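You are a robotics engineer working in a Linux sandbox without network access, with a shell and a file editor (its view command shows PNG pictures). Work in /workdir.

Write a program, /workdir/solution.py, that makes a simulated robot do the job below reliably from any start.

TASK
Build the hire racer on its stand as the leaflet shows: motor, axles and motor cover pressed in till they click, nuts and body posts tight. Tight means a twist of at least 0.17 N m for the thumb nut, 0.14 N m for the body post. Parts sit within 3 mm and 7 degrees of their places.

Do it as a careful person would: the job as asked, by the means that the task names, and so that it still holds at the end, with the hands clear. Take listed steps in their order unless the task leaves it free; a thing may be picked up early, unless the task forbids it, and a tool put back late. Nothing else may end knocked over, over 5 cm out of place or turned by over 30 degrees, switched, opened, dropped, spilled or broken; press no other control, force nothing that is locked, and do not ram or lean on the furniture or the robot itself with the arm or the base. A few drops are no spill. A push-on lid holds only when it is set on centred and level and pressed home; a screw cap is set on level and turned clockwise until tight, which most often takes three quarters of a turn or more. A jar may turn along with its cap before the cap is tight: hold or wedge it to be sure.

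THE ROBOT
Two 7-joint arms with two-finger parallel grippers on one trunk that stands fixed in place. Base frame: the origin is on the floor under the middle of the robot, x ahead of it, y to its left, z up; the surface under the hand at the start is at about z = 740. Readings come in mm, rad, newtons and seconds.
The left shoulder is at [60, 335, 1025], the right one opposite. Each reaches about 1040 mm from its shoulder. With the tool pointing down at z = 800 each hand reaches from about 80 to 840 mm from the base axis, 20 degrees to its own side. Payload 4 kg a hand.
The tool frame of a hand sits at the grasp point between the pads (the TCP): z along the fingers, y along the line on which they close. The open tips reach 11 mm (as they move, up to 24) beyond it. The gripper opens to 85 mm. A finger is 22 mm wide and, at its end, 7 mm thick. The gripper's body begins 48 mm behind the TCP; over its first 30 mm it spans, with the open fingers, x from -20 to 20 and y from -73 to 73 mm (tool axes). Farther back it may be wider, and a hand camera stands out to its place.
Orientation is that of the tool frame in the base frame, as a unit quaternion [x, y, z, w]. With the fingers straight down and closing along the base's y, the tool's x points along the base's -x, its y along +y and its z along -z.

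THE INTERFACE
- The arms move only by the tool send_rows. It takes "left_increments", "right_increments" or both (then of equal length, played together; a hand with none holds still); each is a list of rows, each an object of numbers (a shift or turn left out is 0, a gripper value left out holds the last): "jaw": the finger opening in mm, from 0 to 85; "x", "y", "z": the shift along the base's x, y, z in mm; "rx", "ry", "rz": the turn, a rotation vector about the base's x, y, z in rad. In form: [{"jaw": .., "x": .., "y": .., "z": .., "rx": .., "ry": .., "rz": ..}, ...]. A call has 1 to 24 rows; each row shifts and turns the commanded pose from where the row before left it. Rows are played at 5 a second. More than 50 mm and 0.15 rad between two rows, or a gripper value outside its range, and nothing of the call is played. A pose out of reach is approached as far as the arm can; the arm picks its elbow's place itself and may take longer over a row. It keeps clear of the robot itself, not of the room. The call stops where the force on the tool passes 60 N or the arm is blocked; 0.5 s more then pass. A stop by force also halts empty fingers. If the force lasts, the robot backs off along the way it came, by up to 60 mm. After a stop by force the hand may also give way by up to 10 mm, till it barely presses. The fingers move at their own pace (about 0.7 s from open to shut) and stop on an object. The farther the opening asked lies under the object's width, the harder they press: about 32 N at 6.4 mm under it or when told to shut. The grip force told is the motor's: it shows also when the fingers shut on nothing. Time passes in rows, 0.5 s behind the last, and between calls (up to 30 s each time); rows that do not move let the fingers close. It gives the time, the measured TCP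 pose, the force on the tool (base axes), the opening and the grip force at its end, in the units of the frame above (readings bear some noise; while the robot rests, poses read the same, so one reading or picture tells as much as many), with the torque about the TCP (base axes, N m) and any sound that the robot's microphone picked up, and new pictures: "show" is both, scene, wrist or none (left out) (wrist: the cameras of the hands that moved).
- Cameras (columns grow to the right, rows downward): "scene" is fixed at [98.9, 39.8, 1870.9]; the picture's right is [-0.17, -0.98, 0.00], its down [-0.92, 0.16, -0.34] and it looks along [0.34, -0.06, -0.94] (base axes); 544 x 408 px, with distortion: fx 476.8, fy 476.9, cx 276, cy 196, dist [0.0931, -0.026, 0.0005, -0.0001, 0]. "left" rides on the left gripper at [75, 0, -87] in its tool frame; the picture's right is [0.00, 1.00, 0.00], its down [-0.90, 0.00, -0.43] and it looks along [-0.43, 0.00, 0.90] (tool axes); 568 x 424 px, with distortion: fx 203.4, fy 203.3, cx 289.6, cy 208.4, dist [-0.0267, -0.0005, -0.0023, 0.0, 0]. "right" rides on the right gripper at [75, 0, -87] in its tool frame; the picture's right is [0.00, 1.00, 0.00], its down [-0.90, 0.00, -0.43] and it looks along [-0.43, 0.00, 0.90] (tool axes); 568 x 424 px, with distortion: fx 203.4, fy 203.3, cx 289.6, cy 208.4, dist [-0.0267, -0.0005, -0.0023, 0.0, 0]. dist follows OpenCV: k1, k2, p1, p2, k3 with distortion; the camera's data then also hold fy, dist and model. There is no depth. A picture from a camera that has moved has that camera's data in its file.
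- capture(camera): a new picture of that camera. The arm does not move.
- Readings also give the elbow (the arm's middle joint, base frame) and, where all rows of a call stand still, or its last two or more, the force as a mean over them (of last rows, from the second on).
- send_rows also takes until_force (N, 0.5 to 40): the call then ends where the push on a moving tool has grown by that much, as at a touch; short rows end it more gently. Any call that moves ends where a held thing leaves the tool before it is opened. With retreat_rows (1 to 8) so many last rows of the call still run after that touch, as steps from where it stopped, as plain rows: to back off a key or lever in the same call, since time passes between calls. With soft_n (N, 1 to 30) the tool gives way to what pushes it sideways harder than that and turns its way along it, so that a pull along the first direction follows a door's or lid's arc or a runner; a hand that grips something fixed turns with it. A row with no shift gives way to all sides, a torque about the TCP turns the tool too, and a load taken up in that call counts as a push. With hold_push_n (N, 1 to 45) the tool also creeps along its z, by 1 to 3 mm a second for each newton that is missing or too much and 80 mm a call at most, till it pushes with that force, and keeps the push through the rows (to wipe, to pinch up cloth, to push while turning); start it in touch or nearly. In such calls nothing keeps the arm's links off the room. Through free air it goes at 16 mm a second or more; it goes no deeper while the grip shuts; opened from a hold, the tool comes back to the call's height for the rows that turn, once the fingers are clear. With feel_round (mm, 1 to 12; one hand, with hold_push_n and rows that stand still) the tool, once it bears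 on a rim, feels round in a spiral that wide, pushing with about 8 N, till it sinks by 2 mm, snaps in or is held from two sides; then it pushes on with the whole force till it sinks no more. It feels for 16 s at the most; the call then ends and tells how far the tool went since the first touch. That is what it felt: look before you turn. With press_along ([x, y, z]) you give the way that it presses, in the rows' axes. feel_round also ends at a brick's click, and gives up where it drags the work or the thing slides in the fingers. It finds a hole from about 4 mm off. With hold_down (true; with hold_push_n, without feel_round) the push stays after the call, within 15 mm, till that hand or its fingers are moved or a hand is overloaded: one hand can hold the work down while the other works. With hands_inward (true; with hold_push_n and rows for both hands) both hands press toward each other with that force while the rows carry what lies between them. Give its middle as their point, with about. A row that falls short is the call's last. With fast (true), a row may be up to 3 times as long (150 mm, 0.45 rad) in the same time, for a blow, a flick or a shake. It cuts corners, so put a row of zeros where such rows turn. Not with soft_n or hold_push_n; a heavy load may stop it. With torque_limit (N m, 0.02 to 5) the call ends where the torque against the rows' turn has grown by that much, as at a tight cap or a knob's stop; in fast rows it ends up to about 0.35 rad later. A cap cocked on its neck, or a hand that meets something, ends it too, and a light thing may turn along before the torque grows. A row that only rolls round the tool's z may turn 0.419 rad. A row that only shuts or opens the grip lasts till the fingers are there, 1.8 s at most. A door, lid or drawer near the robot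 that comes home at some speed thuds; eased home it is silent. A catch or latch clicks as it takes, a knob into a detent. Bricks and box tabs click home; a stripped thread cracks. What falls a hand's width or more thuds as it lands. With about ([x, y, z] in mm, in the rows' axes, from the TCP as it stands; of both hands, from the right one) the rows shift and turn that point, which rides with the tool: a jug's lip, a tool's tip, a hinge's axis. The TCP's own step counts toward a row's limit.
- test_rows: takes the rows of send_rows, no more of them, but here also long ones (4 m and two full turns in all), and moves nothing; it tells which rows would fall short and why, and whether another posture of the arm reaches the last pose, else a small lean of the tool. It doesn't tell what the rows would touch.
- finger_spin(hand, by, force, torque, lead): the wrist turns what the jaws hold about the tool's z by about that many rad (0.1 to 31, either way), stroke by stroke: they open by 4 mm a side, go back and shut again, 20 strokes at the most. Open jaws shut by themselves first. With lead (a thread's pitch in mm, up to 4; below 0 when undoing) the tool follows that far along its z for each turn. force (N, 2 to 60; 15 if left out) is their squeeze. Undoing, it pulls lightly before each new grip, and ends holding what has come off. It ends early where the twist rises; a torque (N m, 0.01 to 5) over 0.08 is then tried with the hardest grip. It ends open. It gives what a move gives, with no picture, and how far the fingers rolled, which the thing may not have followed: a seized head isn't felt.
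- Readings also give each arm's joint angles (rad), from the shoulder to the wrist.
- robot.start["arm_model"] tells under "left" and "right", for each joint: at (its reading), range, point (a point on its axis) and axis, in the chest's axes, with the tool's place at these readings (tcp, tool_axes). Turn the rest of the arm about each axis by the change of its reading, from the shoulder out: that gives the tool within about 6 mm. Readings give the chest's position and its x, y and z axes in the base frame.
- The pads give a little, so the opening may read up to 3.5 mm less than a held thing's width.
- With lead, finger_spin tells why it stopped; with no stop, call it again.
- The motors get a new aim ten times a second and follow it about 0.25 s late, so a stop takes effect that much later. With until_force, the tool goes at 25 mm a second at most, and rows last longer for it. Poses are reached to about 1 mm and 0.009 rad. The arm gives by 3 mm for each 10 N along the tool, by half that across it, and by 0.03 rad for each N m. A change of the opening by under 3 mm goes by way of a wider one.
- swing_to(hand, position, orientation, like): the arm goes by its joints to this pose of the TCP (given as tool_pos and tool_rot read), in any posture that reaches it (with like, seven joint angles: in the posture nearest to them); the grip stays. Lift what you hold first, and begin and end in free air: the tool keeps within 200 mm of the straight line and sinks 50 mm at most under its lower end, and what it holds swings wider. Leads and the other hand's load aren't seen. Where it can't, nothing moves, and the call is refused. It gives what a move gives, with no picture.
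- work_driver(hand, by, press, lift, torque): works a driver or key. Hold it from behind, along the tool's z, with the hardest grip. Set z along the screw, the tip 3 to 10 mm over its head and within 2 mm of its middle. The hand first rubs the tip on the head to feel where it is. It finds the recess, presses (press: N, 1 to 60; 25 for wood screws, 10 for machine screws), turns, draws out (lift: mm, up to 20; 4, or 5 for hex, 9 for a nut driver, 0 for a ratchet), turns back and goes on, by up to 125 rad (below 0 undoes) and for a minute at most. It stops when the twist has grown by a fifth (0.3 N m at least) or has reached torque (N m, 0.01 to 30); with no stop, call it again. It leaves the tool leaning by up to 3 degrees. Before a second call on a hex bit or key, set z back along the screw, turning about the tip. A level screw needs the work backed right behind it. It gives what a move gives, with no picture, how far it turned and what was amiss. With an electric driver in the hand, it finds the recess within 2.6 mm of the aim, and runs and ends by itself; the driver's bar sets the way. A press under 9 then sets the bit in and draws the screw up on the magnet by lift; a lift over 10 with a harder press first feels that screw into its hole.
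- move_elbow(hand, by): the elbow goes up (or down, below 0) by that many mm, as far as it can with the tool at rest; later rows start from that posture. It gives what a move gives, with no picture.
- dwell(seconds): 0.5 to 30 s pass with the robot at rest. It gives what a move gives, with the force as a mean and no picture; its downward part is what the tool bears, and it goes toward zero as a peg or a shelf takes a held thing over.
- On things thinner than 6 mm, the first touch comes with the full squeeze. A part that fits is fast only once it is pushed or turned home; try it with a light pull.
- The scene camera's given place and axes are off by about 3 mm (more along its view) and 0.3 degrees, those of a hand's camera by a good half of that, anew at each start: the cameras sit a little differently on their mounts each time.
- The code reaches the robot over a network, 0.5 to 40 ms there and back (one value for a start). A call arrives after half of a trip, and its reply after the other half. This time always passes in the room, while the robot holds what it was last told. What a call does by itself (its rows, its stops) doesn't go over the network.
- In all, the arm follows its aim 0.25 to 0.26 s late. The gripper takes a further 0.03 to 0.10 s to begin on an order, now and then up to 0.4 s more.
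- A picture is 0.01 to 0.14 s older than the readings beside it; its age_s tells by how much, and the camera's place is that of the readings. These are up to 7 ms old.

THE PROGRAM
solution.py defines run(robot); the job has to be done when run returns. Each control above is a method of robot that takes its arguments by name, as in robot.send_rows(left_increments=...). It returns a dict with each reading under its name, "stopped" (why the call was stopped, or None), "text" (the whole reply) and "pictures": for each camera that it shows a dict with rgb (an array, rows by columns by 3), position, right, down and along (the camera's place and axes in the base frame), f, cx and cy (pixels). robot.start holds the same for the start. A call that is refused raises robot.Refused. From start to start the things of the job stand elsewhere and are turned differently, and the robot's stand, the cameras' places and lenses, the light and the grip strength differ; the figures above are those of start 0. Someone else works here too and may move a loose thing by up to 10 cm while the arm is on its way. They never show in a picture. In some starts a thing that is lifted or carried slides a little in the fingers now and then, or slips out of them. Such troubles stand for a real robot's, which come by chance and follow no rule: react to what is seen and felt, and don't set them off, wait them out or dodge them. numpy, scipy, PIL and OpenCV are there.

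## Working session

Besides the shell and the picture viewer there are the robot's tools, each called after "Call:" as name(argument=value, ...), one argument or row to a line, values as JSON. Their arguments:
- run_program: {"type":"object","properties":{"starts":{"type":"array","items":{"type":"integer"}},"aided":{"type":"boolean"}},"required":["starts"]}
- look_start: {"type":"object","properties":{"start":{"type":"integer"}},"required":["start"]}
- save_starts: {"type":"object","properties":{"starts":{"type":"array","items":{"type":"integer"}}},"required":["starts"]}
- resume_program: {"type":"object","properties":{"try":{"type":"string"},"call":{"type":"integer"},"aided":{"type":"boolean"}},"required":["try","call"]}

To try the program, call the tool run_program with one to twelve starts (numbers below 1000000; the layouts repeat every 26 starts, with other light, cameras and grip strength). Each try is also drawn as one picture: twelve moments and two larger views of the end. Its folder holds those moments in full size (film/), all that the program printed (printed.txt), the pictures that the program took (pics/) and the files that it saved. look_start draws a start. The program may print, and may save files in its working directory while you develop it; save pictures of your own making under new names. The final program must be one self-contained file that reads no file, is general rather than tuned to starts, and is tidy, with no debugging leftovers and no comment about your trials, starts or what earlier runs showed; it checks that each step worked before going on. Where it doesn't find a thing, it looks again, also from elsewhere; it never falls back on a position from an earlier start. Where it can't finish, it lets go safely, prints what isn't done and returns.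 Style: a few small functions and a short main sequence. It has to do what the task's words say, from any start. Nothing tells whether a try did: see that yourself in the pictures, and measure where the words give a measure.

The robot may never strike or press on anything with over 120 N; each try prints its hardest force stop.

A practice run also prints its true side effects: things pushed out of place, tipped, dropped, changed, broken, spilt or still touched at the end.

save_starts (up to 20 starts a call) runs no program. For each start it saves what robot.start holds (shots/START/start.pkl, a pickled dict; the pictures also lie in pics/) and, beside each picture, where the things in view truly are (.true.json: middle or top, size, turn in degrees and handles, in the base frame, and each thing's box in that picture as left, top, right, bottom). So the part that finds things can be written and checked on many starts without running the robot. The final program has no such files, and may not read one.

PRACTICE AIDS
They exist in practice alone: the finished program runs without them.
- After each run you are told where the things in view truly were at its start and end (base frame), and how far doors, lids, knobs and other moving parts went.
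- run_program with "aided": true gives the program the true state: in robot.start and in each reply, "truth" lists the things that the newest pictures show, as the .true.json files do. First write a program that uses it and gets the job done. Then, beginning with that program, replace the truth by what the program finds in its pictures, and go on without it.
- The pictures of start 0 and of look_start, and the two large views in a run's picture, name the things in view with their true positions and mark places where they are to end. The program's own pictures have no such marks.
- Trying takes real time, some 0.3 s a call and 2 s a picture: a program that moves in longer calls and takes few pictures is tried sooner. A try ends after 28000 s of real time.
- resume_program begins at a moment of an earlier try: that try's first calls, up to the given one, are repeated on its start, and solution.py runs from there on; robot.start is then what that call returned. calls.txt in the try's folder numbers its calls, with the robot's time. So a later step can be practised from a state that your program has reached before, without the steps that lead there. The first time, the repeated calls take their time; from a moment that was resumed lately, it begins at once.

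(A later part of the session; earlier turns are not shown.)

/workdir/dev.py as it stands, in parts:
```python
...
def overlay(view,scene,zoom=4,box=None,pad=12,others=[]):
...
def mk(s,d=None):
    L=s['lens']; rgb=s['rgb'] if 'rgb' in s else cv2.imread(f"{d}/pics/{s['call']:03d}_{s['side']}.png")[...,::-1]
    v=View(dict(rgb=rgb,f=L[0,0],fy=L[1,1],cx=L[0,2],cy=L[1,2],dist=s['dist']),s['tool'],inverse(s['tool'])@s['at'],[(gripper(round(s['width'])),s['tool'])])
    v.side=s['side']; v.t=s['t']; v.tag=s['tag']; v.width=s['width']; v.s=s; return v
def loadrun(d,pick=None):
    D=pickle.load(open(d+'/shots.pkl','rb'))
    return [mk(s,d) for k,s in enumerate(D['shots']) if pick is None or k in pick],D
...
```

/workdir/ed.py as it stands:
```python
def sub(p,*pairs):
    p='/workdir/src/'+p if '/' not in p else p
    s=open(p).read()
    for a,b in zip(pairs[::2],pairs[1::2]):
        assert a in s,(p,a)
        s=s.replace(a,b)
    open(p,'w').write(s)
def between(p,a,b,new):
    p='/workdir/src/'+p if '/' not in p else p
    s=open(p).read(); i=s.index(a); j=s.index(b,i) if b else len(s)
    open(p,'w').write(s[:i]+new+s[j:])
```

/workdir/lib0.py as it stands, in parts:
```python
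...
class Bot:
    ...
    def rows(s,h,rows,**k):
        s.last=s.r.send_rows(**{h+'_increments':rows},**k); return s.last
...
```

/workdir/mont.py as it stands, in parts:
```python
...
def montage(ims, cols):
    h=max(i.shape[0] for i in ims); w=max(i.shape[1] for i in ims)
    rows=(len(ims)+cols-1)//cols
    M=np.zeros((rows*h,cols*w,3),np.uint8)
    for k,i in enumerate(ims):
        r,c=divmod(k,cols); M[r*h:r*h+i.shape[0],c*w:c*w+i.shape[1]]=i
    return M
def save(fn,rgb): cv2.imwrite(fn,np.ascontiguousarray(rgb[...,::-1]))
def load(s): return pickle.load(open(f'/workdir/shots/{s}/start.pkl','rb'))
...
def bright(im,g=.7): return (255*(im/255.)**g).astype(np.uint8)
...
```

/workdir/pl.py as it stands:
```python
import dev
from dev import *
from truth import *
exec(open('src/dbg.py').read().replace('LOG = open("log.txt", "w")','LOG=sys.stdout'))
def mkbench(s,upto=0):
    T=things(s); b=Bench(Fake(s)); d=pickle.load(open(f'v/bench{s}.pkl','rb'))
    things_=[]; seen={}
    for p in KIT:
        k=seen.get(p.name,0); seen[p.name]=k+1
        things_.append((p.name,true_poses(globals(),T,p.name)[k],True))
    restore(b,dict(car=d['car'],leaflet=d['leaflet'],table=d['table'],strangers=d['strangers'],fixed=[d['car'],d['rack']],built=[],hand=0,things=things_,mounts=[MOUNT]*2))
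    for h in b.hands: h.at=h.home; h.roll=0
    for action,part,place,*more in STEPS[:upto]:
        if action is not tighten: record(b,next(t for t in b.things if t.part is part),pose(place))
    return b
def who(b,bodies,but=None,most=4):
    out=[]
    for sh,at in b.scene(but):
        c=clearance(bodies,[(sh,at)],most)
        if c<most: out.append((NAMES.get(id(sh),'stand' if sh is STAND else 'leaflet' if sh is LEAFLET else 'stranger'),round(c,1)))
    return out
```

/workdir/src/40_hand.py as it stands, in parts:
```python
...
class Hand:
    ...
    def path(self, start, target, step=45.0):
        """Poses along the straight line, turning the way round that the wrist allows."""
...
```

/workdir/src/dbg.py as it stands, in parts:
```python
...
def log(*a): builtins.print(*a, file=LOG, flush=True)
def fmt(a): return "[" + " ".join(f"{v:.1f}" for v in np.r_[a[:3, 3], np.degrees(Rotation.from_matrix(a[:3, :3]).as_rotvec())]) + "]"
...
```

View /workdir/runs/016_start2/film.png

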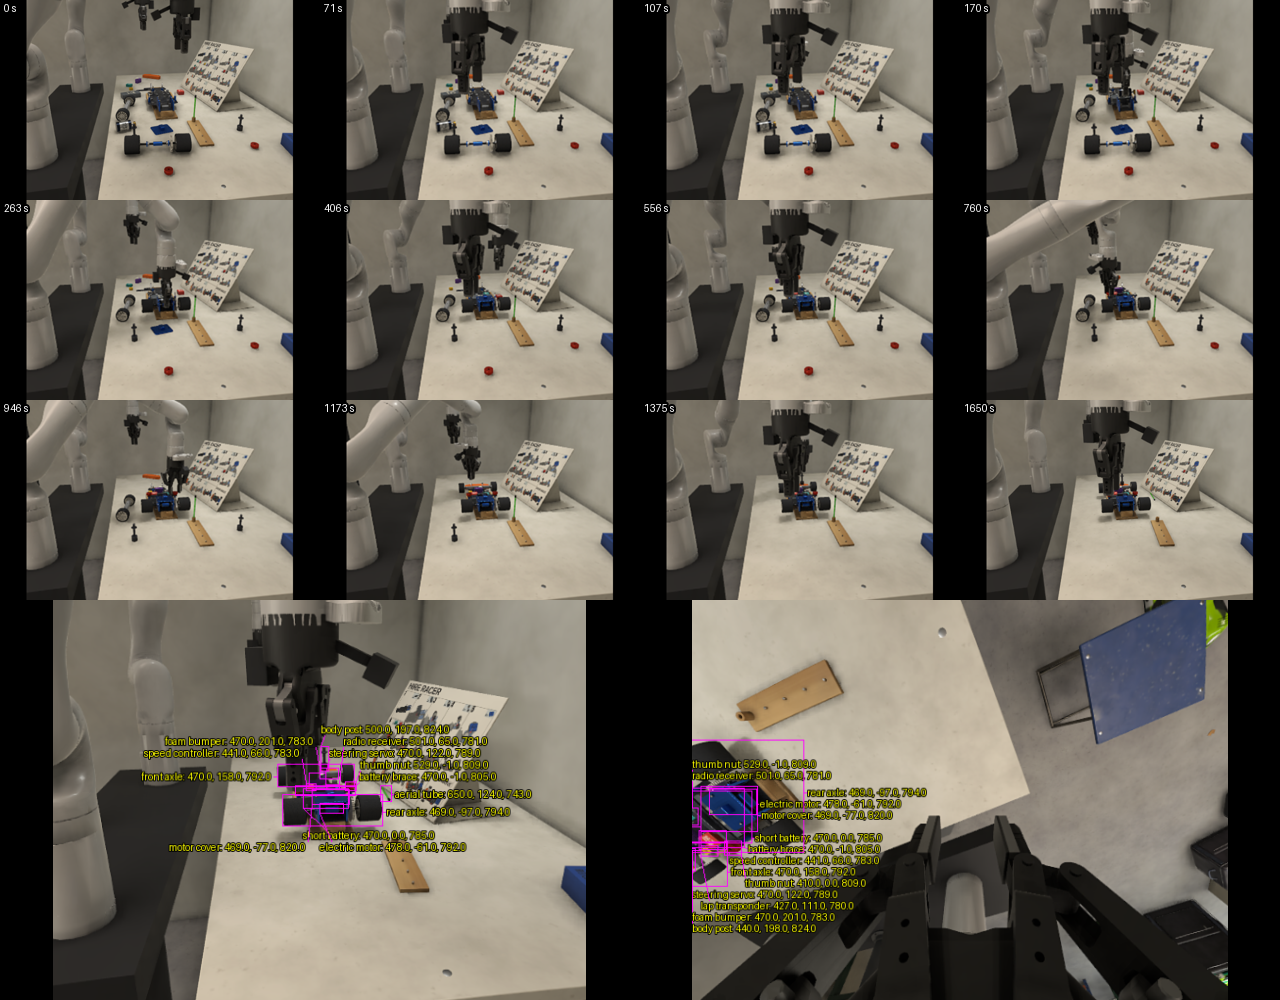

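```bash
cd /workdir && cat > steps.py <<'E'
import sys,re,os,glob
d=sys.argv[1]; rows=[]
for l in open(d+'/log.txt'):
    m=re.match(r'(STEP.*|END) t=(\d+) call (\d+)',l)
    if m: rows.append((m[1],int(m[2]),int(m[3])))
pics=sorted((int(os.path.basename(f).split('_')[0]),os.path.getmtime(f)) for f in glob.glob(d+'/pics/*.png'))
import numpy as np
real=lambda c: np.interp(c,[p[0] for p in pics],[p[1] for p in pics])
print(' | '.join(f"{a[0][5:].replace('press_in ','')} {b[1]-a[1]}s {b[2]-a[2]}c {real(b[2])-real(a[2]):.0f}r" for a,b in zip([('     ready',0,0)]+rows,rows)))
E
python3 steps.py runs/016_start2; awk '/^STEP 2 /,/^STEP 3 /' runs/016_start2/log.txt | grep "^    \." | cut -c5-210 | sed -n 14,32p
```

```text
ready 112s 56c 0r | 0 battery 36s 36c 0r | 1 motor 37s 34c 0r | 2 rear axle 82s 85c 0r | 3 motor cover 33s 33c 0r | 4 receiver 43s 38c 0r | 5 speed controller 214s 211c 0r | 6 transponder 46s 49c 0r | 7 servo 62s 61c 0r | 8 battery brace 40s 36c 0r | 9 start_thread thumb nut 92s 53c 0r | 10 start_thread thumb nut 89s 47c 0r | 11 tighten thumb nut 64s 27c 0r | 12 tighten thumb nut 78s 30c 0r | 13 tighten thumb nut 34s 15c 0r | 14 front axle 36s 32c 0r | 15 bumper 40s 34c 0r | 16 start_thread body post 87s 53c 0r | 17 tighten body post 51s 23c 0r | 18 start_thread body post 86s 50c 0r | 19 tighten body post 58s 35c 0r | 20 aerial 230s 63c 0r
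. 143 t=207 r 6r [68.4 251.1 0.5 0.09]   -> [468.7 -98.0 920.2 179.8 0.1] F=[0.0 0.2 -1.8] M=[0.11 -0.01 -0.03] w=12.5 g=39.0 q7=-0.28 
. 144 t=208 r 2r [1.2 0.4 -63.6 0.0]   -> [470.5 -97.1 857.3 179.8 0.4] F=[0.4 -0.2 -0.8] M=[-0.03 0.01 -0.04] w=12.5 g=39.2 q7=-0.21 
. 145 t=208 r 2r [0 0 0.0 0]   -> [470.3 -97.1 857.3 179.8 0.3] F=[0.3 0.3 -1.8] M=[0.02 0.0 -0.01] w=12.5 g=38.9 q7=-0.21 
. 147 t=210 r 2r [-0.3 -0.0 -17.7 0.0]   -> [470.6 -97.4 838.2 -179.7 0.2] F=[-0.6 0.6 -2.8] M=[-0.01 0.01 -0.02] w=12.5 g=39.6 q7=-0.20 
. 148 t=210 r 1r [-0.6 0.3 1.4 -0.01]   -> [469.4 -97.1 840.5 179.8 0.2] F=[-0.3 0.8 -1.8] M=[0.02 0.01 0.0] w=12.5 g=38.3 q7=-0.21 
. 149 t=211 r 1r [0.6 -0.0 -0.9 0.0]   -> [470.7 -97.4 840.1 179.8 0.4] F=[-0.3 -0.3 -0.9] M=[-0.02 -0.02 0.0] w=12.5 g=38.4 q7=-0.20 
. 150 t=212 r 1r [-0.7 0.3 -0.5 0.0]   -> [469.7 -96.3 838.3 179.8 0.2] F=[-0.1 0.0 -0.4] M=[-0.01 0.0 0.02] w=12.5 g=38.9 q7=-0.21 
. 151 t=212 r 1r [0.3 -0.8 1.3 0.0]   -> [469.3 -97.1 840.4 179.8 0.2] F=[-0.1 0.1 -0.9] M=[0.0 -0.01 -0.02] w=12.5 g=39.2 q7=-0.21 
. 152 t=213 r 1r [0.7 -0.0 -0.8 0.0]   -> [470.7 -97.2 839.2 179.8 0.4] F=[-0.6 -0.2 -1.0] M=[0.04 0.03 0.01] w=12.5 g=38.4 q7=-0.20 
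. 153 t=215 r 21r [0.0 0.0 -31.0 0.0]  {'until_force': 3} -> [470.3 -97.4 832.3 179.8 0.3] F=[0.5 -0.5 0.1] M=[-0.01 0.04 0.01] w=12.5 g=38.7 q7=-0.20 stopped in row 8 (right hand): the force on the tool ch
. 154 t=216 r 3r [0.0 0.0 11.3 0.0]   -> [470.8 -97.1 843.4 179.8 0.4] F=[-0.2 0.5 -1.6] M=[-0.01 0.01 0.03] w=12.5 g=39.0 q7=-0.21 
. 155 t=217 r 1r [0.0 0.0 42.1 0.0]   -> [472.4 -97.2 886.3 179.8 0.4] F=[0.3 0.1 -1.4] M=[-0.02 0.04 -0.01] w=12.5 g=38.7 q7=-0.24 
. 156 t=218 r 1r [-2.4 0.1 -1.0 0.0]   -> [469.1 -96.9 884.6 -179.7 0.2] F=[0.0 0.4 -0.8] M=[0.01 -0.01 -0.02] w=12.5 g=38.9 q7=-0.25 
. 157 t=219 r 1r [0.9 -0.2 -28.0 -0.01]   -> [470.4 -96.4 856.4 179.7 0.2] F=[-1.0 -0.3 0.5] M=[-0.03 0.01 0.0] w=12.5 g=39.0 q7=-0.23 
. 158 t=220 r 2r [0 0 0.0 0]   -> [470.2 -96.3 856.7 179.8 0.2] F=[0.5 0.4 -1.4] M=[0.05 0.01 0.0] w=12.5 g=39.1 q7=-0.23 
. 160 t=221 r 2r [1.0 -0.8 -17.1 0.0]   -> [470.4 -98.0 839.9 179.8 0.2] F=[0.1 -1.0 -2.2] M=[0.03 -0.03 -0.01] w=12.5 g=39.1 q7=-0.21 
. 161 t=222 r 1r [0.8 0.9 -0.3 0.0]   -> [470.4 -96.9 839.2 179.8 0.3] F=[-0.3 0.3 -1.0] M=[0.01 0.01 -0.03] w=12.5 g=38.7 q7=-0.22 
. 162 t=222 r 1r [0.8 -0.2 0.4 0.0]   -> [471.6 -97.1 839.7 179.8 0.3] F=[0.9 -0.2 -1.1] M=[0.02 0.01 0.02] w=12.5 g=39.0 q7=-0.22 
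. 163 t=223 r 1r [-0.4 0.0 -0.1 0.0]   -> [471.6 -97.1 839.3 179.7 0.2] F=[-0.4 0.1 -0.5] M=[-0.03 0.03 -0.01] w=12.5 g=38.7 q7=-0.21 
```

```bash
cd /workdir && awk '/^STEP 4 /,/^STEP 9 /' runs/016_start2/log.txt | grep -v "^    [.l]" | grep -v "fit (" | cut -c1-150 | uniq | head -90
```

```text
STEP 4 press_in receiver t=300 call 244 cpu 46
  confirm (0.1s): True receiver [325.9 370.7 740.0 0.0 0.0 -24.9] err=[-0.1 -0.3 -0.4] yaw 1.1 truetilt 0
  GRASP left tool [325.9 370.7 771.8 65.1 0.0] wrist 2.1 w 34 open 50 end [500.8 66.4 773.0 0.0 0.0 90.0]
  pick_up (0.1s): width 34.1 marks 81
  follow_slide (0.2s): moved [0.0 0.0 0.0 0.0 0.0 0.0] err=[0.3 0.0 0.2] yaw 0.3 truetilt 0
  follow_car (0.1s): [469.7 50.4 740.0 0.0 0.0 90.0]
  height_over (0.0s): 0.2
  height_over (0.0s): 0.0
  check_seated (0.0s): [0.1, -0.5, -0.5, 0.1, 0.2, 0.0] seat err=[-0.3 0.4 -0.4] yaw 0.0 truetilt 0
STEP 5 press_in speed controller t=343 call 282 cpu 47
  confirm (0.1s): True speed controller [598.4 182.1 740.0 0.0 0.0 93.5] err=[0.4 0.1 -0.4] yaw 0.5 truetilt 0
  GRASP left tool [598.4 182.1 772.1 -176.5 0.0] wrist -0.3 w 36 open 52 end [440.7 66.4 773.0 0.0 0.0 90.0]
TROUBLE t=358 call 295: the fingers missed the speed controller
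  RECOVER None
  seek (0.6s): speed controller [570.2 109.0 740.0 0.0 0.0 96.1] err=[0.2 0.0 -0.4] yaw 0.1 truetilt 0
  confirm (0.1s): True speed controller [568.6 106.2 740.0 -0.0 -0.0 -174.0] err=[-1.4 -2.8 -0.4] yaw -90.0 truetilt 0
  GRASP left tool [568.6 106.2 772.5 -174.0 0.0] wrist -0.5 w 32 open 48 end [440.7 66.4 773.0 0.0 0.0 90.0]
TROUBLE t=395 call 325: the fingers missed the speed controller
  RECOVER None
  seek (0.6s): speed controller [570.3 106.9 740.0 0.0 0.0 95.0] err=[0.3 0.9 -0.4] yaw -1.0 truetilt 0
  confirm (0.1s): True speed controller [570.5 106.5 740.0 0.0 0.0 95.8] err=[0.5 0.5 -0.4] yaw -0.2 truetilt 0
  GRASP left tool [570.5 106.5 772.1 -174.2 0.0] wrist -0.5 w 36 open 52 end [440.7 66.4 773.0 0.0 0.0 90.0]
  pick_up (0.1s): width 35.9 marks 54
  follow_slide (0.1s): moved [-0.1 -0.8 -0.5 -10.3 0.0 -0.0] err=[-1.1 0.2 -0.8] yaw -0.2 truetilt 0
  follow_car (0.1s): [469.5 50.4 740.0 0.0 0.0 90.1]
  height_over (0.0s): 2.7
  height_over (0.0s): 2.2
  follow_slide (0.1s): moved [-0.2 -0.7 0.7 0.2 -0.0 0.0] err=[-0.4 -0.5 0.3] yaw 0.1 truetilt 10
  follow_car (0.1s): [469.5 50.3 740.0 0.0 0.0 90.0]
  height_over (0.0s): 3.0
  height_over (0.0s): 2.8
  follow_slide (0.0s): moved [0.0 0.0 0.0 -0.0 0.0 -0.0] err=[-0.5 -0.2 0.3] yaw 0.1 truetilt 10
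  follow_car (0.1s): [469.4 50.3 740.0 0.0 0.0 90.1]
  height_over (0.0s): 5.6
  follow_slide (0.0s): moved [0.0 0.0 0.0 -0.0 0.0 -0.0] err=[0.2 -0.4 0.1] yaw 0.1 truetilt 10
  follow_car (0.1s): [469.3 50.3 740.0 0.0 0.0 90.1]
  height_over (0.0s): 9.4
  follow_slide (0.0s): moved [0.0 0.0 0.0 -0.0 0.0 -0.0] err=[0.2 -0.6 -0.2] yaw 0.0 truetilt 10
  follow_car (0.1s): [469.4 50.4 740.0 0.0 0.0 90.1]
  height_over (0.0s): 10.9
  follow_slide (0.0s): moved [0.0 0.0 0.0 -0.0 0.0 -0.0] err=[0.3 0.0 -0.4] yaw 0.1 truetilt 10
  follow_car (0.1s): [469.3 50.2 740.0 0.0 0.0 90.1]
  height_over (0.0s): 2.9
  height_over (0.0s): 2.7
  follow_slide (0.0s): moved [0.0 0.0 0.0 -0.0 0.0 -0.0] err=[-0.1 -0.5 -0.1] yaw -0.5 truetilt 10
  follow_car (0.1s): [469.7 50.3 740.0 0.0 0.0 89.9]
  height_over (0.0s): 5.7
TROUBLE t=515 call 450: the speed controller won't go in
  RECOVER speed controller
  follow_slide (0.0s): moved [0.0 0.0 0.0 -0.0 0.0 -0.0] err=[0.4 -0.2 0.4] yaw 0.0 truetilt 10
  confirm (0.1s): True speed controller [327.9 149.9 740.0 -0.0 0.0 90.5] err=[-0.1 -0.1 -0.3] yaw -0.5 truetilt 0
  GRASP left tool [327.9 149.9 772.2 -179.5 0.0] wrist -0.6 w 36 open 52 end [440.7 66.3 773.0 0.0 0.0 89.9]
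  pick_up (0.1s): width 35.9 marks 64
  follow_slide (0.1s): moved [0.0 0.0 0.0 0.0 0.0 0.0] err=[0.4 -0.4 0.1] yaw 0.1 truetilt 0
  follow_car (0.1s): [469.9 50.3 740.0 0.0 0.0 89.9]
  height_over (0.0s): 0.1
  height_over (0.0s): -0.1
  check_seated (0.0s): [0.3, -0.5, -1.3, 0.1, 0.4, -0.0] seat err=[-0.1 -0.7 -0.4] yaw -0.1 truetilt 0
STEP 6 press_in transponder t=557 call 493 cpu 52
  confirm (0.1s): True transponder [334.6 297.9 740.0 0.0 0.0 10.7] err=[0.6 0.9 0.1] yaw -1.3 truetilt 0
  GRASP left tool [334.6 297.9 772.9 -169.3 0.0] wrist -0.3 w 16 open 32 end [427.0 112.3 773.0 -0.0 -0.0 -90.1]
  pick_up (0.1s): width 16.0 marks 43
  follow_slide (0.0s): moved [0.0 0.0 0.0 0.0 0.0 0.0] err=[-0.1 -0.7 -1.0] yaw -0.1 truetilt 0
  follow_car (0.0s): [469.7 50.4 740.0 0.0 0.0 89.9]
  height_over (0.0s): 6.4
  follow_slide (0.0s): moved [0.0 0.0 0.0 0.0 0.0 0.0] err=[0.3 -0.0 -0.4] yaw -0.1 truetilt 0
  follow_car (0.0s): [469.6 50.7 740.0 0.0 0.0 89.9]
  height_over (0.0s): -0.1
  height_over (0.0s): -0.2
  check_seated (0.0s): [-1.1, 1.0, -0.4, -0.3, -0.3, 0.1] seat err=[0.7 0.7 0.1] yaw -0.1 truetilt 0
STEP 7 press_in servo t=603 call 542 cpu 53
  confirm (0.2s): True servo [384.6 446.5 740.0 0.0 0.0 -41.4] err=[0.6 0.5 0.0] yaw 0.6 truetilt 0
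  GRASP left tool [384.6 446.5 776.3 -131.4 0.0] wrist -0.5 w 20 open 36 end [469.7 122.7 773.0 0.0 0.0 89.9]
  pick_up (0.1s): width 20.0 marks 78
  follow_slide (0.1s): moved [-0.1 -1.4 -1.7 -3.0 -0.0 0.0] err=[-0.2 0.3 -1.9] yaw 0.2 truetilt 0
  follow_car (0.1s): [469.3 50.9 740.0 0.0 0.0 89.9]
  height_over (0.0s): 6.1
  follow_slide (0.1s): moved [0.0 0.0 0.0 -0.0 -0.0 0.0] err=[-0.0 0.0 -1.9] yaw 0.2 truetilt 3
  follow_car (0.1s): [469.4 50.9 740.0 0.0 0.0 90.0]
  height_over (0.0s): 5.1
  follow_slide (0.0s): moved [0.0 0.0 0.0 -0.0 -0.0 0.0] err=[0.0 -0.1 -2.6] yaw 0.2 truetilt 3
  follow_car (0.1s): [469.4 50.9 740.0 0.0 0.0 89.9]
  height_over (0.0s): -1.1
  height_over (0.0s): -1.2
  check_seated (0.1s): [0.8, -0.2, -0.1, 0.3, 0.2, -0.4] seat err=[-0.5 -0.1 0.0] yaw -0.1 truetilt 0
STEP 8 press_in battery brace t=665 call 603 cpu 54
  confirm (0.3s): True battery brace [431.0 278.9 740.0 0.0 0.0 94.2] err=[0.0 -0.1 -0.0] yaw 0.2 truetilt 0
  GRASP left tool [431.0 278.9 769.5 -175.8 0.0] wrist -0.2 w 12 open 28 end [469.3 0.9 798.0 0.0 0.0 89.9]
  pick_up (0.1s): width 11.8 marks 159
  follow_slide (0.2s): moved [0.0 0.0 0.0 0.0 0.0 0.0] err=[-0.1 0.4 -0.3] yaw -0.3 truetilt 0
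```

```bash
cd /workdir && grep -o "stopped[^|]*" runs/016_start2/log.txt | sed 's/row [0-9]*/row N/; s/[0-9.]*//g' | sort | uniq -c; grep -h "commanded pose now" -r runs/0*/printed.txt | head -2 | cut -c1-500; cat > t2.py <<'E'
import re,numpy as np
np.set_printoptions(precision=2,suppress=True,linewidth=160)
cmd={}; seg={'l':[], 'r':[]}; segs=[]
for l in open('runs/016_start2/log.txt'):
    m=re.match(r'    \. (\d+) t=(\d+) (\w) (\w+) \[([^\]]*)\] (.*?)-> \[([^\]]*)\] (.*)',l)
    if not m: continue
    s=m[3]; d=np.array(m[5].split(),float)[:3]; p=np.array(m[7].split(),float)[:3]
    if 'stopped' in m[8] or 'hold_push' in m[6] or not m[4].endswith('r') or s not in cmd:
        if len(seg[s])>8: segs.append((s,m[1],np.array(seg[s])))
        seg[s]=[]; cmd[s]=p.copy(); continue
    cmd[s]=cmd[s]+d; seg[s].append(p-cmd[s])
for s,c,a in segs[:24]: print(s,c,len(a),a.mean(0),a.std(0),np.abs(np.diff(a,axis=0)).mean(0))
print(segs[3][2].T)
E
python3 t2.py
```

```text
     19 stopped in row N (left hand): the force on the tool changed by as much as was asked
      1 stopped in row N (left hand): the torque grew by the amount asked; the commanded pose is now the measured one
     11 stopped in row N (right hand): the force on the tool changed by as much as was asked
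      3 stopped in row N (right hand): the torque grew by the amount asked; the commanded pose is now the measured one
      5 stopped: the twist at the wrist rose to the torque asked for
touch t=49.8 l p=[330.8, 198.4, 750.9] F=[-0.2, 0.0, 0.8] M=[0.0, -0.01, 0.02] w=85.2 g=0.0 q7=1.307 stopped in row 9 (left hand): the force on the tool changed by as much as was asked; the commanded pose now lies on the row's line, as far along as the tool got
touch t=56.0 l p=[329.9, 200.1, 761.3] F=[-0.4, -0.4, 1.1] M=[0.05, -0.07, -0.04] w=47.4 g=0.2 q7=1.295 stopped in row 7 (left hand): the force on the tool changed by as much as was asked; the commanded pose now lies on the row's line, as far along as the tool got
l 86 43 [0.33 0.7  0.52] [0.64 1.26 0.59] [0.45 0.5  0.48]
l 120 27 [-0.63  0.29 -4.4 ] [0.81 0.76 1.45] [0.71 0.49 0.75]
r 153 41 [ 0.29 -0.98 -1.07] [0.46 1.05 0.84] [0.44 0.63 0.59]
r 166 11 [0.73 0.46 0.1 ] [0.71 0.36 0.35] [0.62 0.27 0.42]
r 179 11 [ 0.19  0.39 -0.83] [0.46 0.64 0.43] [0.52 0.63 0.37]
r 192 11 [-0.04 -0.69  0.07] [0.58 0.46 0.4 ] [0.61 0.5  0.32]
r 205 11 [-0.15 -0.62  0.69] [0.32 0.68 0.49] [0.31 0.66 0.5 ]
r 238 26 [-0.28  0.93 -9.94] [0.56 0.7  2.16] [0.49 0.63 1.02]
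l 276 30 [ -0.95  -1.43 -10.73] [0.8  0.82 2.17] [0.59 0.36 0.78]
l 368 75 [ 0.17 -0.57 -4.13] [1.06 0.78 1.01] [0.41 0.49 0.5 ]
l 382 11 [-0.95  0.28 -3.68] [0.55 0.36 0.19] [0.64 0.52 0.17]
l 396 11 [ 0.65 -0.   -3.99] [0.43 0.37 0.43] [0.29 0.5  0.47]
l 409 11 [-0.06 -0.26  0.23] [0.38 0.34 0.53] [0.27 0.43 0.67]
l 422 11 [-0.07 -0.95  0.05] [0.46 0.43 0.33] [0.41 0.56 0.39]
l 435 11 [ 0.18 -0.38  0.15] [0.36 0.56 0.28] [0.24 0.48 0.27]
l 449 11 [ 1.15  0.55 -2.71] [0.3  0.31 0.31] [0.39 0.22 0.31]
l 487 25 [-1.46 -0.04 -0.66] [0.81 0.95 0.45] [0.5  0.54 0.52]
l 523 29 [ 0.49  0.8  -3.3 ] [0.55 0.51 0.89] [0.49 0.49 0.65]
l 536 11 [ 0.05  0.54 -0.23] [0.59 0.34 0.47] [0.69 0.44 0.48]
l 571 28 [-0.01  0.78 -2.69] [0.82 0.52 0.8 ] [0.52 0.32 0.59]
l 584 11 [0.13 0.43 0.17] [0.69 0.28 0.45] [0.51 0.33 0.49]
l 597 11 [-0.15 -0.15 -0.85] [0.38 0.2  0.25] [0.43 0.25 0.26]
l 632 28 [-0.    0.27 -3.49] [0.55 0.54 0.94] [0.49 0.47 0.65]
r 670 31 [-0.91 -0.64 -7.81] [1.1 1.2 1.7] [0.53 0.43 0.99]
[[ 0.5  2.1  1.2  1.6  1.4  0.6 -0.2  0.2  0.6  0.1 -0.1]
 [ 0.3  0.2  0.4  1.1  1.2  0.3  0.5  0.5  0.5  0.1  0. ]
 [-0.2  0.6 -0.1 -0.3  0.   0.3 -0.1  0.  -0.3  0.4  0.8]]
```

```bash
cd /workdir && awk '/^STEP 9 /,/^STEP 14 /' runs/016_start2/log.txt | grep -v "^    l" | grep -v "fit (" | sed 's/F=\[[^ ]* [^ ]* /Fz=/; s/M=\[[^ ]* [^ ]* /Mz=/; s/stopped in row/STOP/; s/(right hand)//; s/(left hand)//; s/the force on the tool changed.*//' | cut -c5-200 | awk 'NR>22 && NR<62 || /STEP|spin|seated/'
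```

```text
. 661 t=736 r 1r [0.2 1.4 -4.2 -0.0]   -> [410.6 -0.7 863.9 24.0 0.2] Fz=-0.3] Mz=0.01] w=23.7 g=38.8 q7=2.28 
. 662 t=737 r 2r [0 0 0.0 0]   -> [410.6 -0.8 864.1 24.0 0.2] Fz=-0.1] Mz=0.01] w=23.7 g=38.5 q7=2.28 
llow_slide (0.0s): moved [0.0 0.0 0.0 0.0 0.0 0.0] err=[-0.3 0.3 -0.2] yaw 0.0 truetilt 0
llow_car (0.1s): [469.5 50.3 740.0 0.0 0.0 89.8]
. 664 t=738 r 2r [-0.9 1.2 -17.8 -0.0]   -> [408.8 0.1 844.9 24.0 0.6] Fz=0.7] Mz=0.0] w=23.7 g=38.8 q7=2.25 
. 665 t=739 r 1r [0.9 0.3 1.4 -0.0]   -> [410.7 0.2 847.1 23.5 0.2] Fz=-0.5] Mz=-0.01] w=23.7 g=38.8 q7=2.26 
. 666 t=740 r 1r [-1.0 0.2 -0.8 0.0]   -> [409.6 0.6 846.3 23.4 0.6] Fz=-0.2] Mz=0.02] w=23.7 g=38.5 q7=2.25 
. 667 t=740 r 1r [0.1 -0.2 -0.0 0.01]   -> [409.6 0.8 846.4 24.0 0.6] Fz=-0.1] Mz=-0.02] w=23.7 g=39.2 q7=2.25 
. 668 t=741 r 1r [0.1 -0.4 -0.1 -0.0]   -> [409.7 0.6 846.2 24.0 0.2] Fz=-0.3] Mz=0.0] w=23.7 g=39.1 q7=2.26 
. 669 t=742 r 1r [0.0 -0.2 0.1 -0.0]   -> [410.7 0.8 846.3 23.5 0.6] Fz=0.4] Mz=0.0] w=23.7 g=39.0 q7=2.25 
. 670 t=744 r 13r [0.0 0.0 -19.0 0.0]  {'until_force': 3} -> [409.9 0.2 834.6 23.5 0.6] Fz=0.2] Mz=0.02] w=23.7 g=39.5 q7=2.23 STOP 9 : 
ight_over (0.0s): 4.3
. 671 t=748 r 15r [0 0 0.0 -2.0]  {'hold_push_n': 4} -> [410.1 0.3 834.4 -91.5 0.4] Fz=5.0] Mz=0.01] w=23.7 g=39.4 q7=0.60 
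. 672 t=754 r 13r [0 0 0.0 -3.6]  {'hold_push_n': 4 'torque_limit': 0.1} -> [410.1 0.4 833.7 62.6 0.4] Fz=5.3] Mz=-0.01] w=23.7 g=38.3 q7=-2.31 
ight_over (0.0s): 3.4
. 673 t=755 r 1r [0 0 0 0] [33.0]  -> [410.1 0.4 833.6 62.5 0.4] Fz=0.4] Mz=0.01] w=33.4 g=0.1 q7=-2.31 
. 674 t=760 r 14r [0 0 0.0 5.61]   -> [410.1 0.3 831.8 24.5 0.3] Fz=-0.3] Mz=0.0] w=33.4 g=0.1 q7=1.94 
. 675 t=762 r 1r [0 0 0 0] [22.0]  -> [410.0 0.4 831.9 24.6 0.2] Fz=-1.2] Mz=0.03] w=23.6 g=4.1 q7=1.94 
. 676 t=767 r 14r [0 0 -0.7 -5.6]  {'torque_limit': 0.08} -> [409.7 1.2 832.8 63.8 0.5] Fz=0.1] Mz=-0.03] w=23.6 g=4.1 q7=-1.93 
. 677 t=768 r 1r [0 0 0 0] [33.0]  -> [410.8 0.8 831.6 63.9 0.5] Fz=0.3] Mz=0.0] w=32.9 g=0.1 q7=-1.93 
. 678 t=772 r 14r [0 0 0.0 5.59]   -> [410.2 1.5 832.0 24.1 0.3] Fz=0.0] Mz=0.01] w=32.9 g=0.1 q7=1.98 
. 679 t=773 r 1r [-0.3 -1.0 -0.4 0.0]   -> [410.1 0.0 831.1 23.9 0.3] Fz=0.3] Mz=0.01] w=32.9 g=0.1 q7=1.98 
. 680 t=775 r 1r [0 0 0 0] [22.0]  -> [409.9 0.5 831.2 24.0 0.2] Fz=0.5] Mz=0.0] w=24.2 g=6.1 q7=1.99 
. 681 t=779 r 14r [0 0 -0.7 -5.6]  {'torque_limit': 0.08} -> [410.3 0.3 831.9 62.7 0.4] Fz=0.9] Mz=-0.01] w=23.1 g=4.2 q7=-1.96 
. 682 t=780 r 1r [0 0 0 0] [33.0]  -> [409.8 0.3 831.4 62.9 0.1] Fz=-0.1] Mz=0.0] w=33.3 g=0.1 q7=-1.96 
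. 683 t=785 r 14r [0 0 0.0 5.61]   -> [410.2 0.7 833.0 24.4 0.3] Fz=-0.1] Mz=-0.04] w=33.3 g=0.0 q7=2.05 
. 684 t=786 r 1r [-0.3 -0.2 -1.4 -0.0]   -> [409.7 -0.1 830.3 24.1 0.2] Fz=0.0] Mz=0.01] w=33.3 g=0.0 q7=2.04 
. 685 t=787 r 1r [0.2 0.6 1.3 0.0]   -> [409.6 1.2 831.3 24.2 0.6] Fz=1.2] Mz=-0.02] w=33.3 g=0.0 q7=2.05 
. 686 t=787 r 1r [0.3 -0.7 0.3 -0.0]   -> [409.7 -0.4 831.2 24.1 0.3] Fz=-1.1] Mz=-0.02] w=33.3 g=0.1 q7=2.05 
. 687 t=788 r 1r [0.2 0.9 0.4 0.0]   -> [409.8 0.9 832.4 24.2 0.2] Fz=0.1] Mz=0.02] w=33.3 g=0.1 q7=2.04 
. 688 t=789 r 1r [0.1 -0.4 -0.8 -0.0]   -> [409.9 -0.2 831.4 24.1 0.2] Fz=0.8] Mz=-0.02] w=33.3 g=0.1 q7=2.04 
. 689 t=790 r 1r [0 0 0 0] [22.0]  -> [409.9 -0.1 831.6 24.6 0.2] Fz=0.2] Mz=0.01] w=23.5 g=5.6 q7=2.05 
. 690 t=795 r 14r [0 0 -0.7 -5.6]  {'torque_limit': 0.08} -> [409.4 0.4 832.6 63.2 0.4] Fz=1.0] Mz=-0.03] w=23.2 g=4.2 q7=-1.98 
. 691 t=796 r 1r [0 0 0 0] [39.2]  -> [409.5 0.5 831.6 63.3 0.3] Fz=0.7] Mz=-0.01] w=39.1 g=0.1 q7=-1.99 
. 692 t=797 r 4r [0.1 0.2 50.0 0.0]   -> [410.2 -0.7 882.7 63.3 0.1] Fz=-0.3] Mz=-0.02] w=39.1 g=0.0 q7=-2.04 
 10 start_thread thumb nut t=797 call 692 cpu 55
. 693 t=800 r 8r [135.2 -308.3 -45.1 -0.06] [40.0]  -> [544.8 -302.9 837.2 60.3 0.1] Fz=0.5] Mz=-0.06] w=39.8 g=0.1 q7=-1.38 
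. 694 t=802 r 4r [173.0 -6.1 0.4 -0.0]   -> [719.5 -312.5 836.6 59.8 0.2] Fz=-0.5] Mz=-0.02] w=39.8 g=0.0 q7=-1.72 
. 695 t=803 r 1r [-1.7 3.5 -3.0 0.0]   -> [717.5 -310.3 833.6 60.2 0.3] Fz=0.3] Mz=0.01] w=39.8 g=0.0 q7=-1.70 
. 761 t=946 r finger_spin [0 0 0 0]  {'by': 4 'force': 15 'torque': 0.22 'lead': 0.8} -> [528.6 -0.0 831.4 106.9 0.2] Fz=0.3] Mz=-0.02] w=35.0 g=0.1 q7=-1.54 fingers rolled: 0.192 | strokes: 2 | s
eck_seated (0.0s): [-0.2, -0.3, 0.3, 0.0, 0.0, 0.0] seat err=[-0.7 0.5 0.0] yaw 0.0 truetilt 0
. 791 t=1024 r finger_spin [0 0 0 0]  {'by': 4 'force': 15 'torque': 0.22 'lead': 0.8} -> [409.2 0.5 832.0 176.1 0.2] Fz=-0.7] Mz=0.01] w=35.3 g=0.0 q7=-0.38 fingers rolled: 1.082 | strokes: 3 | s
eck_seated (0.0s): [-0.2, 0.1, -3.8, 0.0, 0.0, 0.0] seat err=[-0.7 1.0 0.0] yaw 0.0 truetilt 0
. 806 t=1058 r finger_spin [0 0 0 0]  {'by': 4 'force': 15 'torque': 0.22 'lead': 0.8} -> [528.7 -0.6 830.9 -30.3 0.1] Fz=-0.3] Mz=-0.01] w=35.6 g=0.1 q7=1.98 fingers rolled: 0.838 | strokes: 2 | 
eck_seated (0.1s): [0.1, -0.3, -1.6, 0.0, 0.0, 0.0] seat err=[-0.7 0.5 0.0] yaw 0.0 truetilt 0
```

```bash
cd /workdir && cat > lg.sh <<'E'
#!/bin/bash
# lg.sh run step [step_end] : compact log
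awk -v a="^STEP $2 " -v b="^STEP ${3:-$(($2+1))} " '$0~a{f=1} $0~b{f=0} f' runs/$1/log.txt | grep -v "^    l" | sed 's/ M=\[[^]]*\]//; s/stopped in row/STOP/; s/(right hand)//; s/(left hand)//; s/: the force on the tool changed.*//; s/ q7=[^ ]*//; s/ ([0-9.]*s)//; s/^ *\.* *//; s/  */ /g; s/until_force/uf/; s/hold_push_n/push/; s/torque_limit/tl/'"; s/'//g" | cut -c1-190
E
chmod +x lg.sh; ./lg.sh 016_start2 20 | head -48; ./lg.sh 016_start2 1 | tail -14 | head -8;  ./lg.sh 016_start2 14 | grep -A6 "uf: 3"
```

```text
STEP 20 press_in aerial t=1420 call 1038 cpu 63
1039 t=1423 l 12r [-83.8 239.2 113.0 1.51] -> [370.8 481.0 999.6 -154.9 0.5] F=[0.3 -0.1 0.1] w=45.4 g=0.1 
1040 t=1427 r 10r [165.6 357.7 -103.6 -0.9] [20.6] -> [538.0 -122.5 897.3 103.6 1.9] F=[0.5 0.2 0.7] w=20.8 g=0.0 
1041 t=1428 r 2r [0 0 0.0 0] -> [537.9 -122.4 897.6 103.6 1.9] F=[-0.3 0.9 0.3] w=20.8 g=0.1 
1043 t=1429 r 2r [50.0 -39.6 -0.1 -0.0] -> [588.2 -161.8 896.1 103.3 2.0] F=[0.0 0.0 0.4] w=20.8 g=0.1 
1044 t=1430 r 2r [0 0 0.0 0] -> [587.8 -162.2 896.2 103.3 1.8] F=[0.1 0.1 0.8] w=20.8 g=0.0 
fit: aerial share 0.70 moved [4.2 -0.7 -0.0 -0.6 -0.0 -0.0]
confirm: True aerial [567.3 -176.5 748.0 -0.5 0.5 -91.5] err=[-0.1 0.5 -0.0] yaw 0.0 truetilt 2
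GRASP right tool [568.2 -176.5 827.4 103.5 0.6] wrist -1.6 w 4.6 open 20.6 end [512.9 110.1 773.0 0.0 0.0 -60.2]
1046 t=1431 r 1r [0.0 0.0 3.6 0.0] -> [588.1 -161.8 898.5 103.3 1.8] F=[-0.1 0.4 -0.8] w=20.8 g=0.1 
1047 t=1432 r 1r [-19.6 -14.7 1.0 0.0] [20.6] -> [567.3 -175.4 898.4 103.6 0.5] F=[-0.5 0.1 -0.3] w=20.8 g=0.0 
1048 t=1432 r 1r [1.2 -1.1 -41.0 -0.0] -> [569.7 -177.3 857.0 103.6 0.8] F=[-0.3 0.1 0.2] w=20.8 g=0.0 
1049 t=1433 r 1r [-1.2 0.8 0.4 -0.0] -> [568.9 -176.3 857.7 103.6 0.8] F=[-0.4 -0.5 0.4] w=20.8 g=0.1 
1050 t=1435 r 7r [-0.7 -0.2 -30.3 -0.0] {uf: 5} -> [567.6 -176.4 827.7 103.2 0.4] F=[0.0 0.4 0.0] w=20.8 g=0.1 
1051 t=1436 r 1r [0 0 0 0] [0.0] -> [567.6 -176.2 827.6 103.2 0.4] F=[-0.4 0.1 0.2] w=4.4 g=35.7 
1052 t=1437 r 2r [0 0 0.0 0] -> [567.6 -176.2 827.7 103.2 0.4] F=[-0.7 -0.8 -0.5] w=4.4 g=36.4 
1054 t=1438 r 1r [0.0 0.0 3.0 0.0] -> [567.3 -176.1 830.6 103.2 0.4] F=[-0.8 -0.3 -0.7] w=4.4 g=35.3 
1055 t=1439 r 3r [14.0 0.0 0.0 0.0] {uf: 6} -> [582.3 -176.7 830.5 103.1 0.4] F=[0.4 -0.3 -1.2] w=4.4 g=36.0 
1056 t=1441 r 6r [0.0 0.0 30.0 0.0] {uf: 10} -> [581.7 -176.5 860.6 103.2 0.4] F=[-0.6 -0.2 0.1] w=4.4 g=36.3 
pick_up: width 4.4 marks 28
1057 t=1442 r 2r [0.0 0.0 59.1 0.0] -> [581.2 -176.2 920.2 103.1 0.4] F=[0.0 -0.3 -0.6] w=4.4 g=35.5 
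1058 t=1444 r 7r [-68.6 286.5 -0.5 0.55] -> [512.8 107.7 918.7 135.0 0.1] F=[0.3 -1.2 -0.5] w=4.4 g=36.0 
1059 t=1445 r 1r [-0.2 2.6 -28.0 -0.0] -> [513.6 111.8 891.8 135.0 0.2] F=[-1.2 -0.2 -0.6] w=4.4 g=36.2 
1060 t=1446 r 2r [0 0 0.0 0] -> [513.4 111.3 891.1 135.0 0.2] F=[0.4 0.4 0.5] w=4.4 g=35.4 
fit: seen share 0.36 moved [0.0 -0.1 -0.0 -0.0 -0.0 -0.0]
fit: seen share 0.38 moved [0.7 0.1 -0.1 0.1 -0.5 -0.0]
fit: seen share 0.39 moved [0.3 0.2 -0.1 0.1 -0.3 0.0]
fit: seen share 0.09 moved [0.5 0.1 -0.1 0.1 -0.4 -0.0]
fit: seen share 0.46 moved [0.1 0.2 -0.1 0.1 -0.1 0.0]
fit: seen share 0.00 moved [0.0 0.0 0.0 -0.0 -0.0 0.0]
fit: seen share 0.43 moved [0.5 0.1 -0.1 0.1 -0.4 0.0]
fit: seen share 0.39 moved [0.2 0.2 -0.1 0.1 -0.2 0.0]
fit: seen share 0.39 moved [0.9 0.2 -0.1 0.2 -0.7 -0.0]
fit: seen share 0.50 moved [0.3 0.2 -0.1 0.1 -0.3 0.0]
fit: seen share 0.00 moved [0.0 0.0 0.0 -0.0 -0.0 0.0]
fit: seen share 0.39 moved [0.3 0.1 -0.1 0.1 -0.3 0.0]
fit: seen share 0.30 moved [0.3 0.2 -0.1 0.1 -0.3 0.0]
fit: seen share 0.43 moved [0.7 0.2 -0.1 0.1 -0.5 -0.0]
fit: seen share 0.67 moved [0.1 0.1 -0.1 0.0 -0.1 0.0]
fit: seen share 0.00 moved [0.0 0.0 0.0 -0.0 -0.0 0.0]
follow_slide: moved [12.8 3.5 -6.5 3.3 -12.3 0.0] err=[0.5 0.2 -8.5] yaw 0.0 truetilt 1
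fit: chassis share 0.59 moved [-0.2 -0.3 0.0 0.0 0.0 0.2]
follow_car: [469.9 50.0 740.0 0.0 0.0 90.0]
1062 t=1447 r 2r [3.5 -5.3 -10.0 0.0] -> [515.5 106.6 880.7 134.8 12.9] F=[-0.1 0.3 -0.3] w=4.4 g=35.7 
1063 t=1447 r 1r [1.4 -0.6 0.4 0.0] -> [517.7 106.7 882.2 135.3 12.4] F=[0.1 -0.4 0.1] w=4.4 g=35.9 
1064 t=1448 r 1r [-0.8 -0.7 -1.1 -0.01] -> [516.8 105.5 880.7 134.8 12.8] F=[0.2 0.0 0.2] w=4.4 g=35.7 
1065 t=1449 r 1r [0.1 0.5 0.4 0.0] -> [516.8 106.8 880.8 134.8 12.4] F=[-0.4 0.3 0.1] w=4.4 g=35.7 
1066 t=1450 r 1r [0.1 -0.8 0.3 0.0] -> [517.5 105.1 881.6 135.3 12.8] F=[-0.5 0.9 0.3] w=4.4 g=35.4 
115 t=171 l 1r [-1.6 -1.3 -2.5 0.0] -> [469.6 -60.1 847.9 -179.9 0.4] F=[0.2 0.5 -1.7] w=35.5 g=38.5 
116 t=172 l 1r [-0.5 -0.5 0.6 -0.0] -> [467.9 -61.3 849.2 179.5 0.2] F=[-0.8 -0.1 -1.6] w=35.5 g=39.0 
117 t=173 l 1r [1.2 0.7 -0.7 0.01] -> [469.5 -60.3 848.9 -179.9 0.1] F=[0.0 -0.7 -1.3] w=35.5 g=39.2 
118 t=173 l 1r [-0.4 -0.3 -0.4 -0.0] -> [469.4 -60.9 847.9 179.7 0.5] F=[-0.2 0.8 -1.7] w=35.5 g=39.3 
119 t=174 l 1r [-0.3 0.3 0.6 0.0] -> [467.9 -61.0 848.9 -179.9 0.1] F=[0.9 -0.2 -1.4] w=35.5 g=38.4 
120 t=178 l 24r [0.0 0.0 -35.2 0.0] {uf: 3} -> [468.2 -61.6 827.3 -179.8 0.2] F=[-0.7 1.3 -0.3] w=35.5 g=39.1 STOP 17 
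height_over: 19.8
121 t=180 l 6r [0 0 0.0 0] {push: 20} -> [468.6 -60.9 807.4 -179.9 0.2] F=[-4.5 6.6 16.0] w=35.5 g=39.0 heard: snap
837 t=1092 r 14r [0.0 0.0 -20.0 0.0] {uf: 3} -> [470.9 158.0 810.9 179.3 0.6] F=[0.1 0.5 -0.7] w=16.0 g=39.0 heard: snap | STOP 14 
height_over: -0.6
838 t=1094 r 6r [0 0 0.0 0] {push: 20} -> [470.9 157.9 810.8 179.3 0.5] F=[-5.6 -6.2 19.7] w=16.0 g=38.8 
839 t=1095 r 1r [0 0 0 0] [20.4] -> [471.0 157.7 810.6 179.3 0.5] F=[0.4 -0.3 -0.1] w=20.0 g=0.1 
840 t=1096 r 4r [-0.4 0.0 50.0 0.0] -> [471.6 158.1 848.0 179.3 0.5] F=[0.9 -0.5 -0.2] w=20.0 g=0.1 
841 t=1097 r 2r [-61.5 -19.5 27.3 0.0] -> [408.8 138.3 874.0 179.2 0.5] F=[-0.8 0.6 0.2] w=20.0 g=0.1 
842 t=1098 r 2r [0 0 0.0 0] -> [408.9 138.9 873.4 179.3 0.5] F=[0.5 -0.4 0.4] w=20.0 g=0.0 
```

```bash
cd /workdir && cat > t2.py <<'E'
from pl import *
D=pickle.load(open('runs/016_start2/shots.pkl','rb')); S=D['shots']
ims=[]
for k,s in enumerate(S):
    if s['call'] in(1053,1061):
        v=mk(s,'runs/016_start2'); print(k,s['call'],s['held'] and fmt(s['held'][1]))
        ims.append(bright(cv2.resize(v.rgb[130:424,200:380].astype(np.uint8),None,fx=2,fy=2,interpolation=cv2.INTER_CUBIC)))
for name in('thumb nut','body post','transponder'):
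    s=[s for s in S if s['held'] and s['held'][0]==name][0]; v=mk(s,'runs/016_start2')
    ims.append(overlay(v,[(SHAPES[name],v.tool@s['held'][1])],zoom=2,box=(220,130,360,424)))
save('v/a.png',montage(ims,5))
E
python3 t2.py; ./lg.sh 016_start2 20 | sed -n 49,64p;  ./lg.sh 016_start2 1 | tail -6 | head -3
```

```text
1067 t=1450 r 1r [-0.6 0.9 -0.5 -0.0] -> [516.7 106.5 881.1 134.8 12.3] F=[-0.5 -0.4 0.6] w=4.4 g=35.6 
1068 t=1454 r 16r [0.0 0.0 -24.0 0.0] {uf: 3} -> [517.0 106.0 856.5 134.8 12.3] F=[-0.8 0.5 0.5] w=4.4 g=35.7 
height_over: -3.7
1069 t=1456 r 6r [0 0 0.0 0] {push: 8} -> [516.8 106.8 850.6 135.0 12.6] F=[-1.4 -0.3 8.1] w=4.4 g=35.9 
height_over: -9.5
1070 t=1457 r 1r [0 0 0 0] [20.4] -> [516.8 106.7 850.6 135.0 12.6] F=[-0.2 0.1 0.8] w=20.1 g=0.0 heard: thud
1071 t=1458 r 4r [7.4 -8.0 48.8 0.0] -> [524.2 98.0 893.5 135.0 12.3] F=[0.3 -0.3 -0.2] w=20.1 g=0.1 
1072 t=1459 r 2r [0.0 0.0 52.6 0.0] -> [524.2 97.7 945.4 134.9 12.4] F=[0.5 -0.1 -0.8] w=20.1 g=0.2 
1073 t=1460 r 2r [-53.3 25.9 0.9 0.0] -> [471.5 125.5 947.5 134.9 12.5] F=[0.3 0.1 0.2] w=20.1 g=0.0 
1074 t=1461 r 1r [-0.6 -1.9 -20.5 0.0] -> [470.4 123.5 927.7 134.9 12.7] F=[0.2 0.1 0.5] w=20.1 g=0.2 
1075 t=1462 r 2r [0 0 0.0 0] -> [470.5 123.2 927.7 134.9 12.6] F=[-0.2 0.3 -0.1] w=20.1 g=0.1 
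fit: aerial share 0.18 moved [0.0 -0.1 -0.1 0.4 0.0 0.0]
check_seated: None seat err=[-137.1 -14.0 85.0] yaw 0.0 truetilt 90
TROUBLE t=1462 call 1076: the aerial doesnt sit right
RECOVER None
1077 t=1463 r 1r [0 0 0 0] [36.1] -> [470.3 123.3 926.6 134.9 12.6] F=[-0.4 -0.4 0.4] w=36.1 g=0.0 
122 t=182 l 1r [0 0 0 0] [42.5] -> [468.7 -60.5 807.7 -179.9 0.2] F=[-0.6 0.2 -0.6] w=42.4 g=0.2 
123 t=183 l 4r [-0.1 -0.1 50.0 0.0] -> [469.1 -61.2 848.3 -179.9 0.2] F=[0.8 0.5 0.5] w=42.4 g=0.2 
124 t=184 l 2r [-60.6 -19.9 23.9 0.0] -> [408.8 -80.4 870.6 -179.9 0.2] F=[-0.4 -1.0 -0.4] w=42.4 g=0.1 [ WARN:0@0.448] global loadsave.cpp:275 findDecoder imread_('runs/016_start2/pics/1053_right.png'): can't open/read file: check file path/integrity
Traceback (most recent call last):
  File "/workdir/t2.py", line 6, in <module>
    v=mk(s,'runs/016_start2'); print(k,s['call'],s['held'] and fmt(s['held'][1]))
  File "/workdir/dev.py", line 19, in mk
    L=s['lens']; rgb=s['rgb'] if 'rgb' in s else cv2.imread(f"{d}/pics/{s['call']:03d}_{s['side']}.png")[...,::-1]
                                                 ~~~~~~~~~~~~~~~~~~~~~~~~~~~~~~~~~~~~~~~~~~~~~~~~~~~~~~~^^^^^^^^^^
TypeError: 'NoneType' object is not subscriptable
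```

View /workdir/v/a.png

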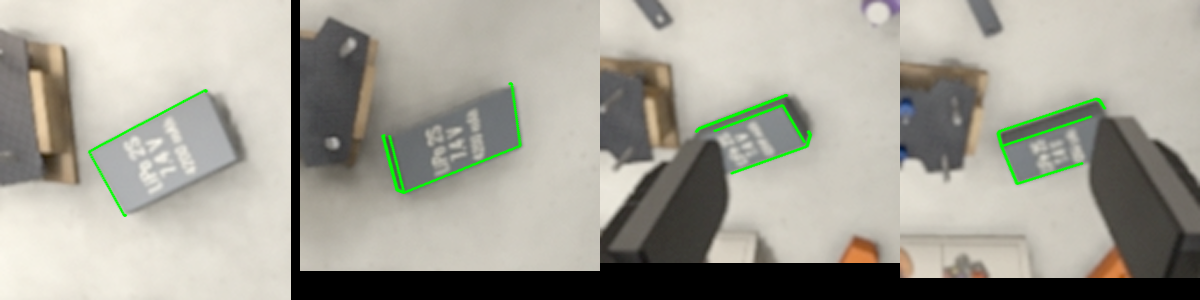

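```bash
cd /workdir && ls runs/016_start2/pics/*.png | wc -l; ls runs/016_start2/pics/*.png | xargs -n1 basename | sort -n | tail -8 | tr '\n' ' '; grep -c "^    look" runs/016_start2/log.txt; du -sh runs; df -h /workdir | tail -1
```

```text
131
1103_right.png 1106_right.png 1114_right.png 1122_right.png 1138_right.png 1146_left.png 1149_left.png 1152_left.png 128
574M	runs
/dev/vda        252G  2.1G   80G   3% /
```

```bash
cd /workdir && python3 - <<'E'
from ed import *
sub('/workdir/dev.py',"""rgb=s['rgb'] if 'rgb' in s else cv2.imread(f"{d}/pics/{s['call']:03d}_{s['side']}.png")[...,::-1]""","""rgb=s['rgb'] if 'rgb' in s else cv2.imread(s['file'])[...,::-1]""",
"def loadrun(d,pick=None):\n    D=pickle.load(open(d+'/shots.pkl','rb'))","""def shots(d):
    D=pickle.load(open(d+'/shots.pkl','rb'))
    F=sorted(glob.glob(d+'/pics/*.png'),key=lambda f:int(os.path.basename(f).split('_')[0]))
    F=[f for f in F if 'scene' not in f and not os.path.basename(f).startswith('000_')]
    for s,f in zip(D['shots'],F): s['file']=f
    return D
def loadrun(d,pick=None):
    D=shots(d)""")
sub('/workdir/t2.py',"pickle.load(open('runs/016_start2/shots.pkl','rb'))","shots('runs/016_start2')")
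E
python3 t2.py; tail -2 runs/016_start2/calls.txt;  grep -n "capture" runs/016_start2/calls.txt | tail -2
```

```text
122 1053 None
123 1061 [0.3 0.0 79.7 178.4 23.5 0.1]
1100 1644.8 s send_rows
1101 1649.8 s send_rows
1087:1087 1480.0 s capture
1090:1090 1484.5 s capture
```

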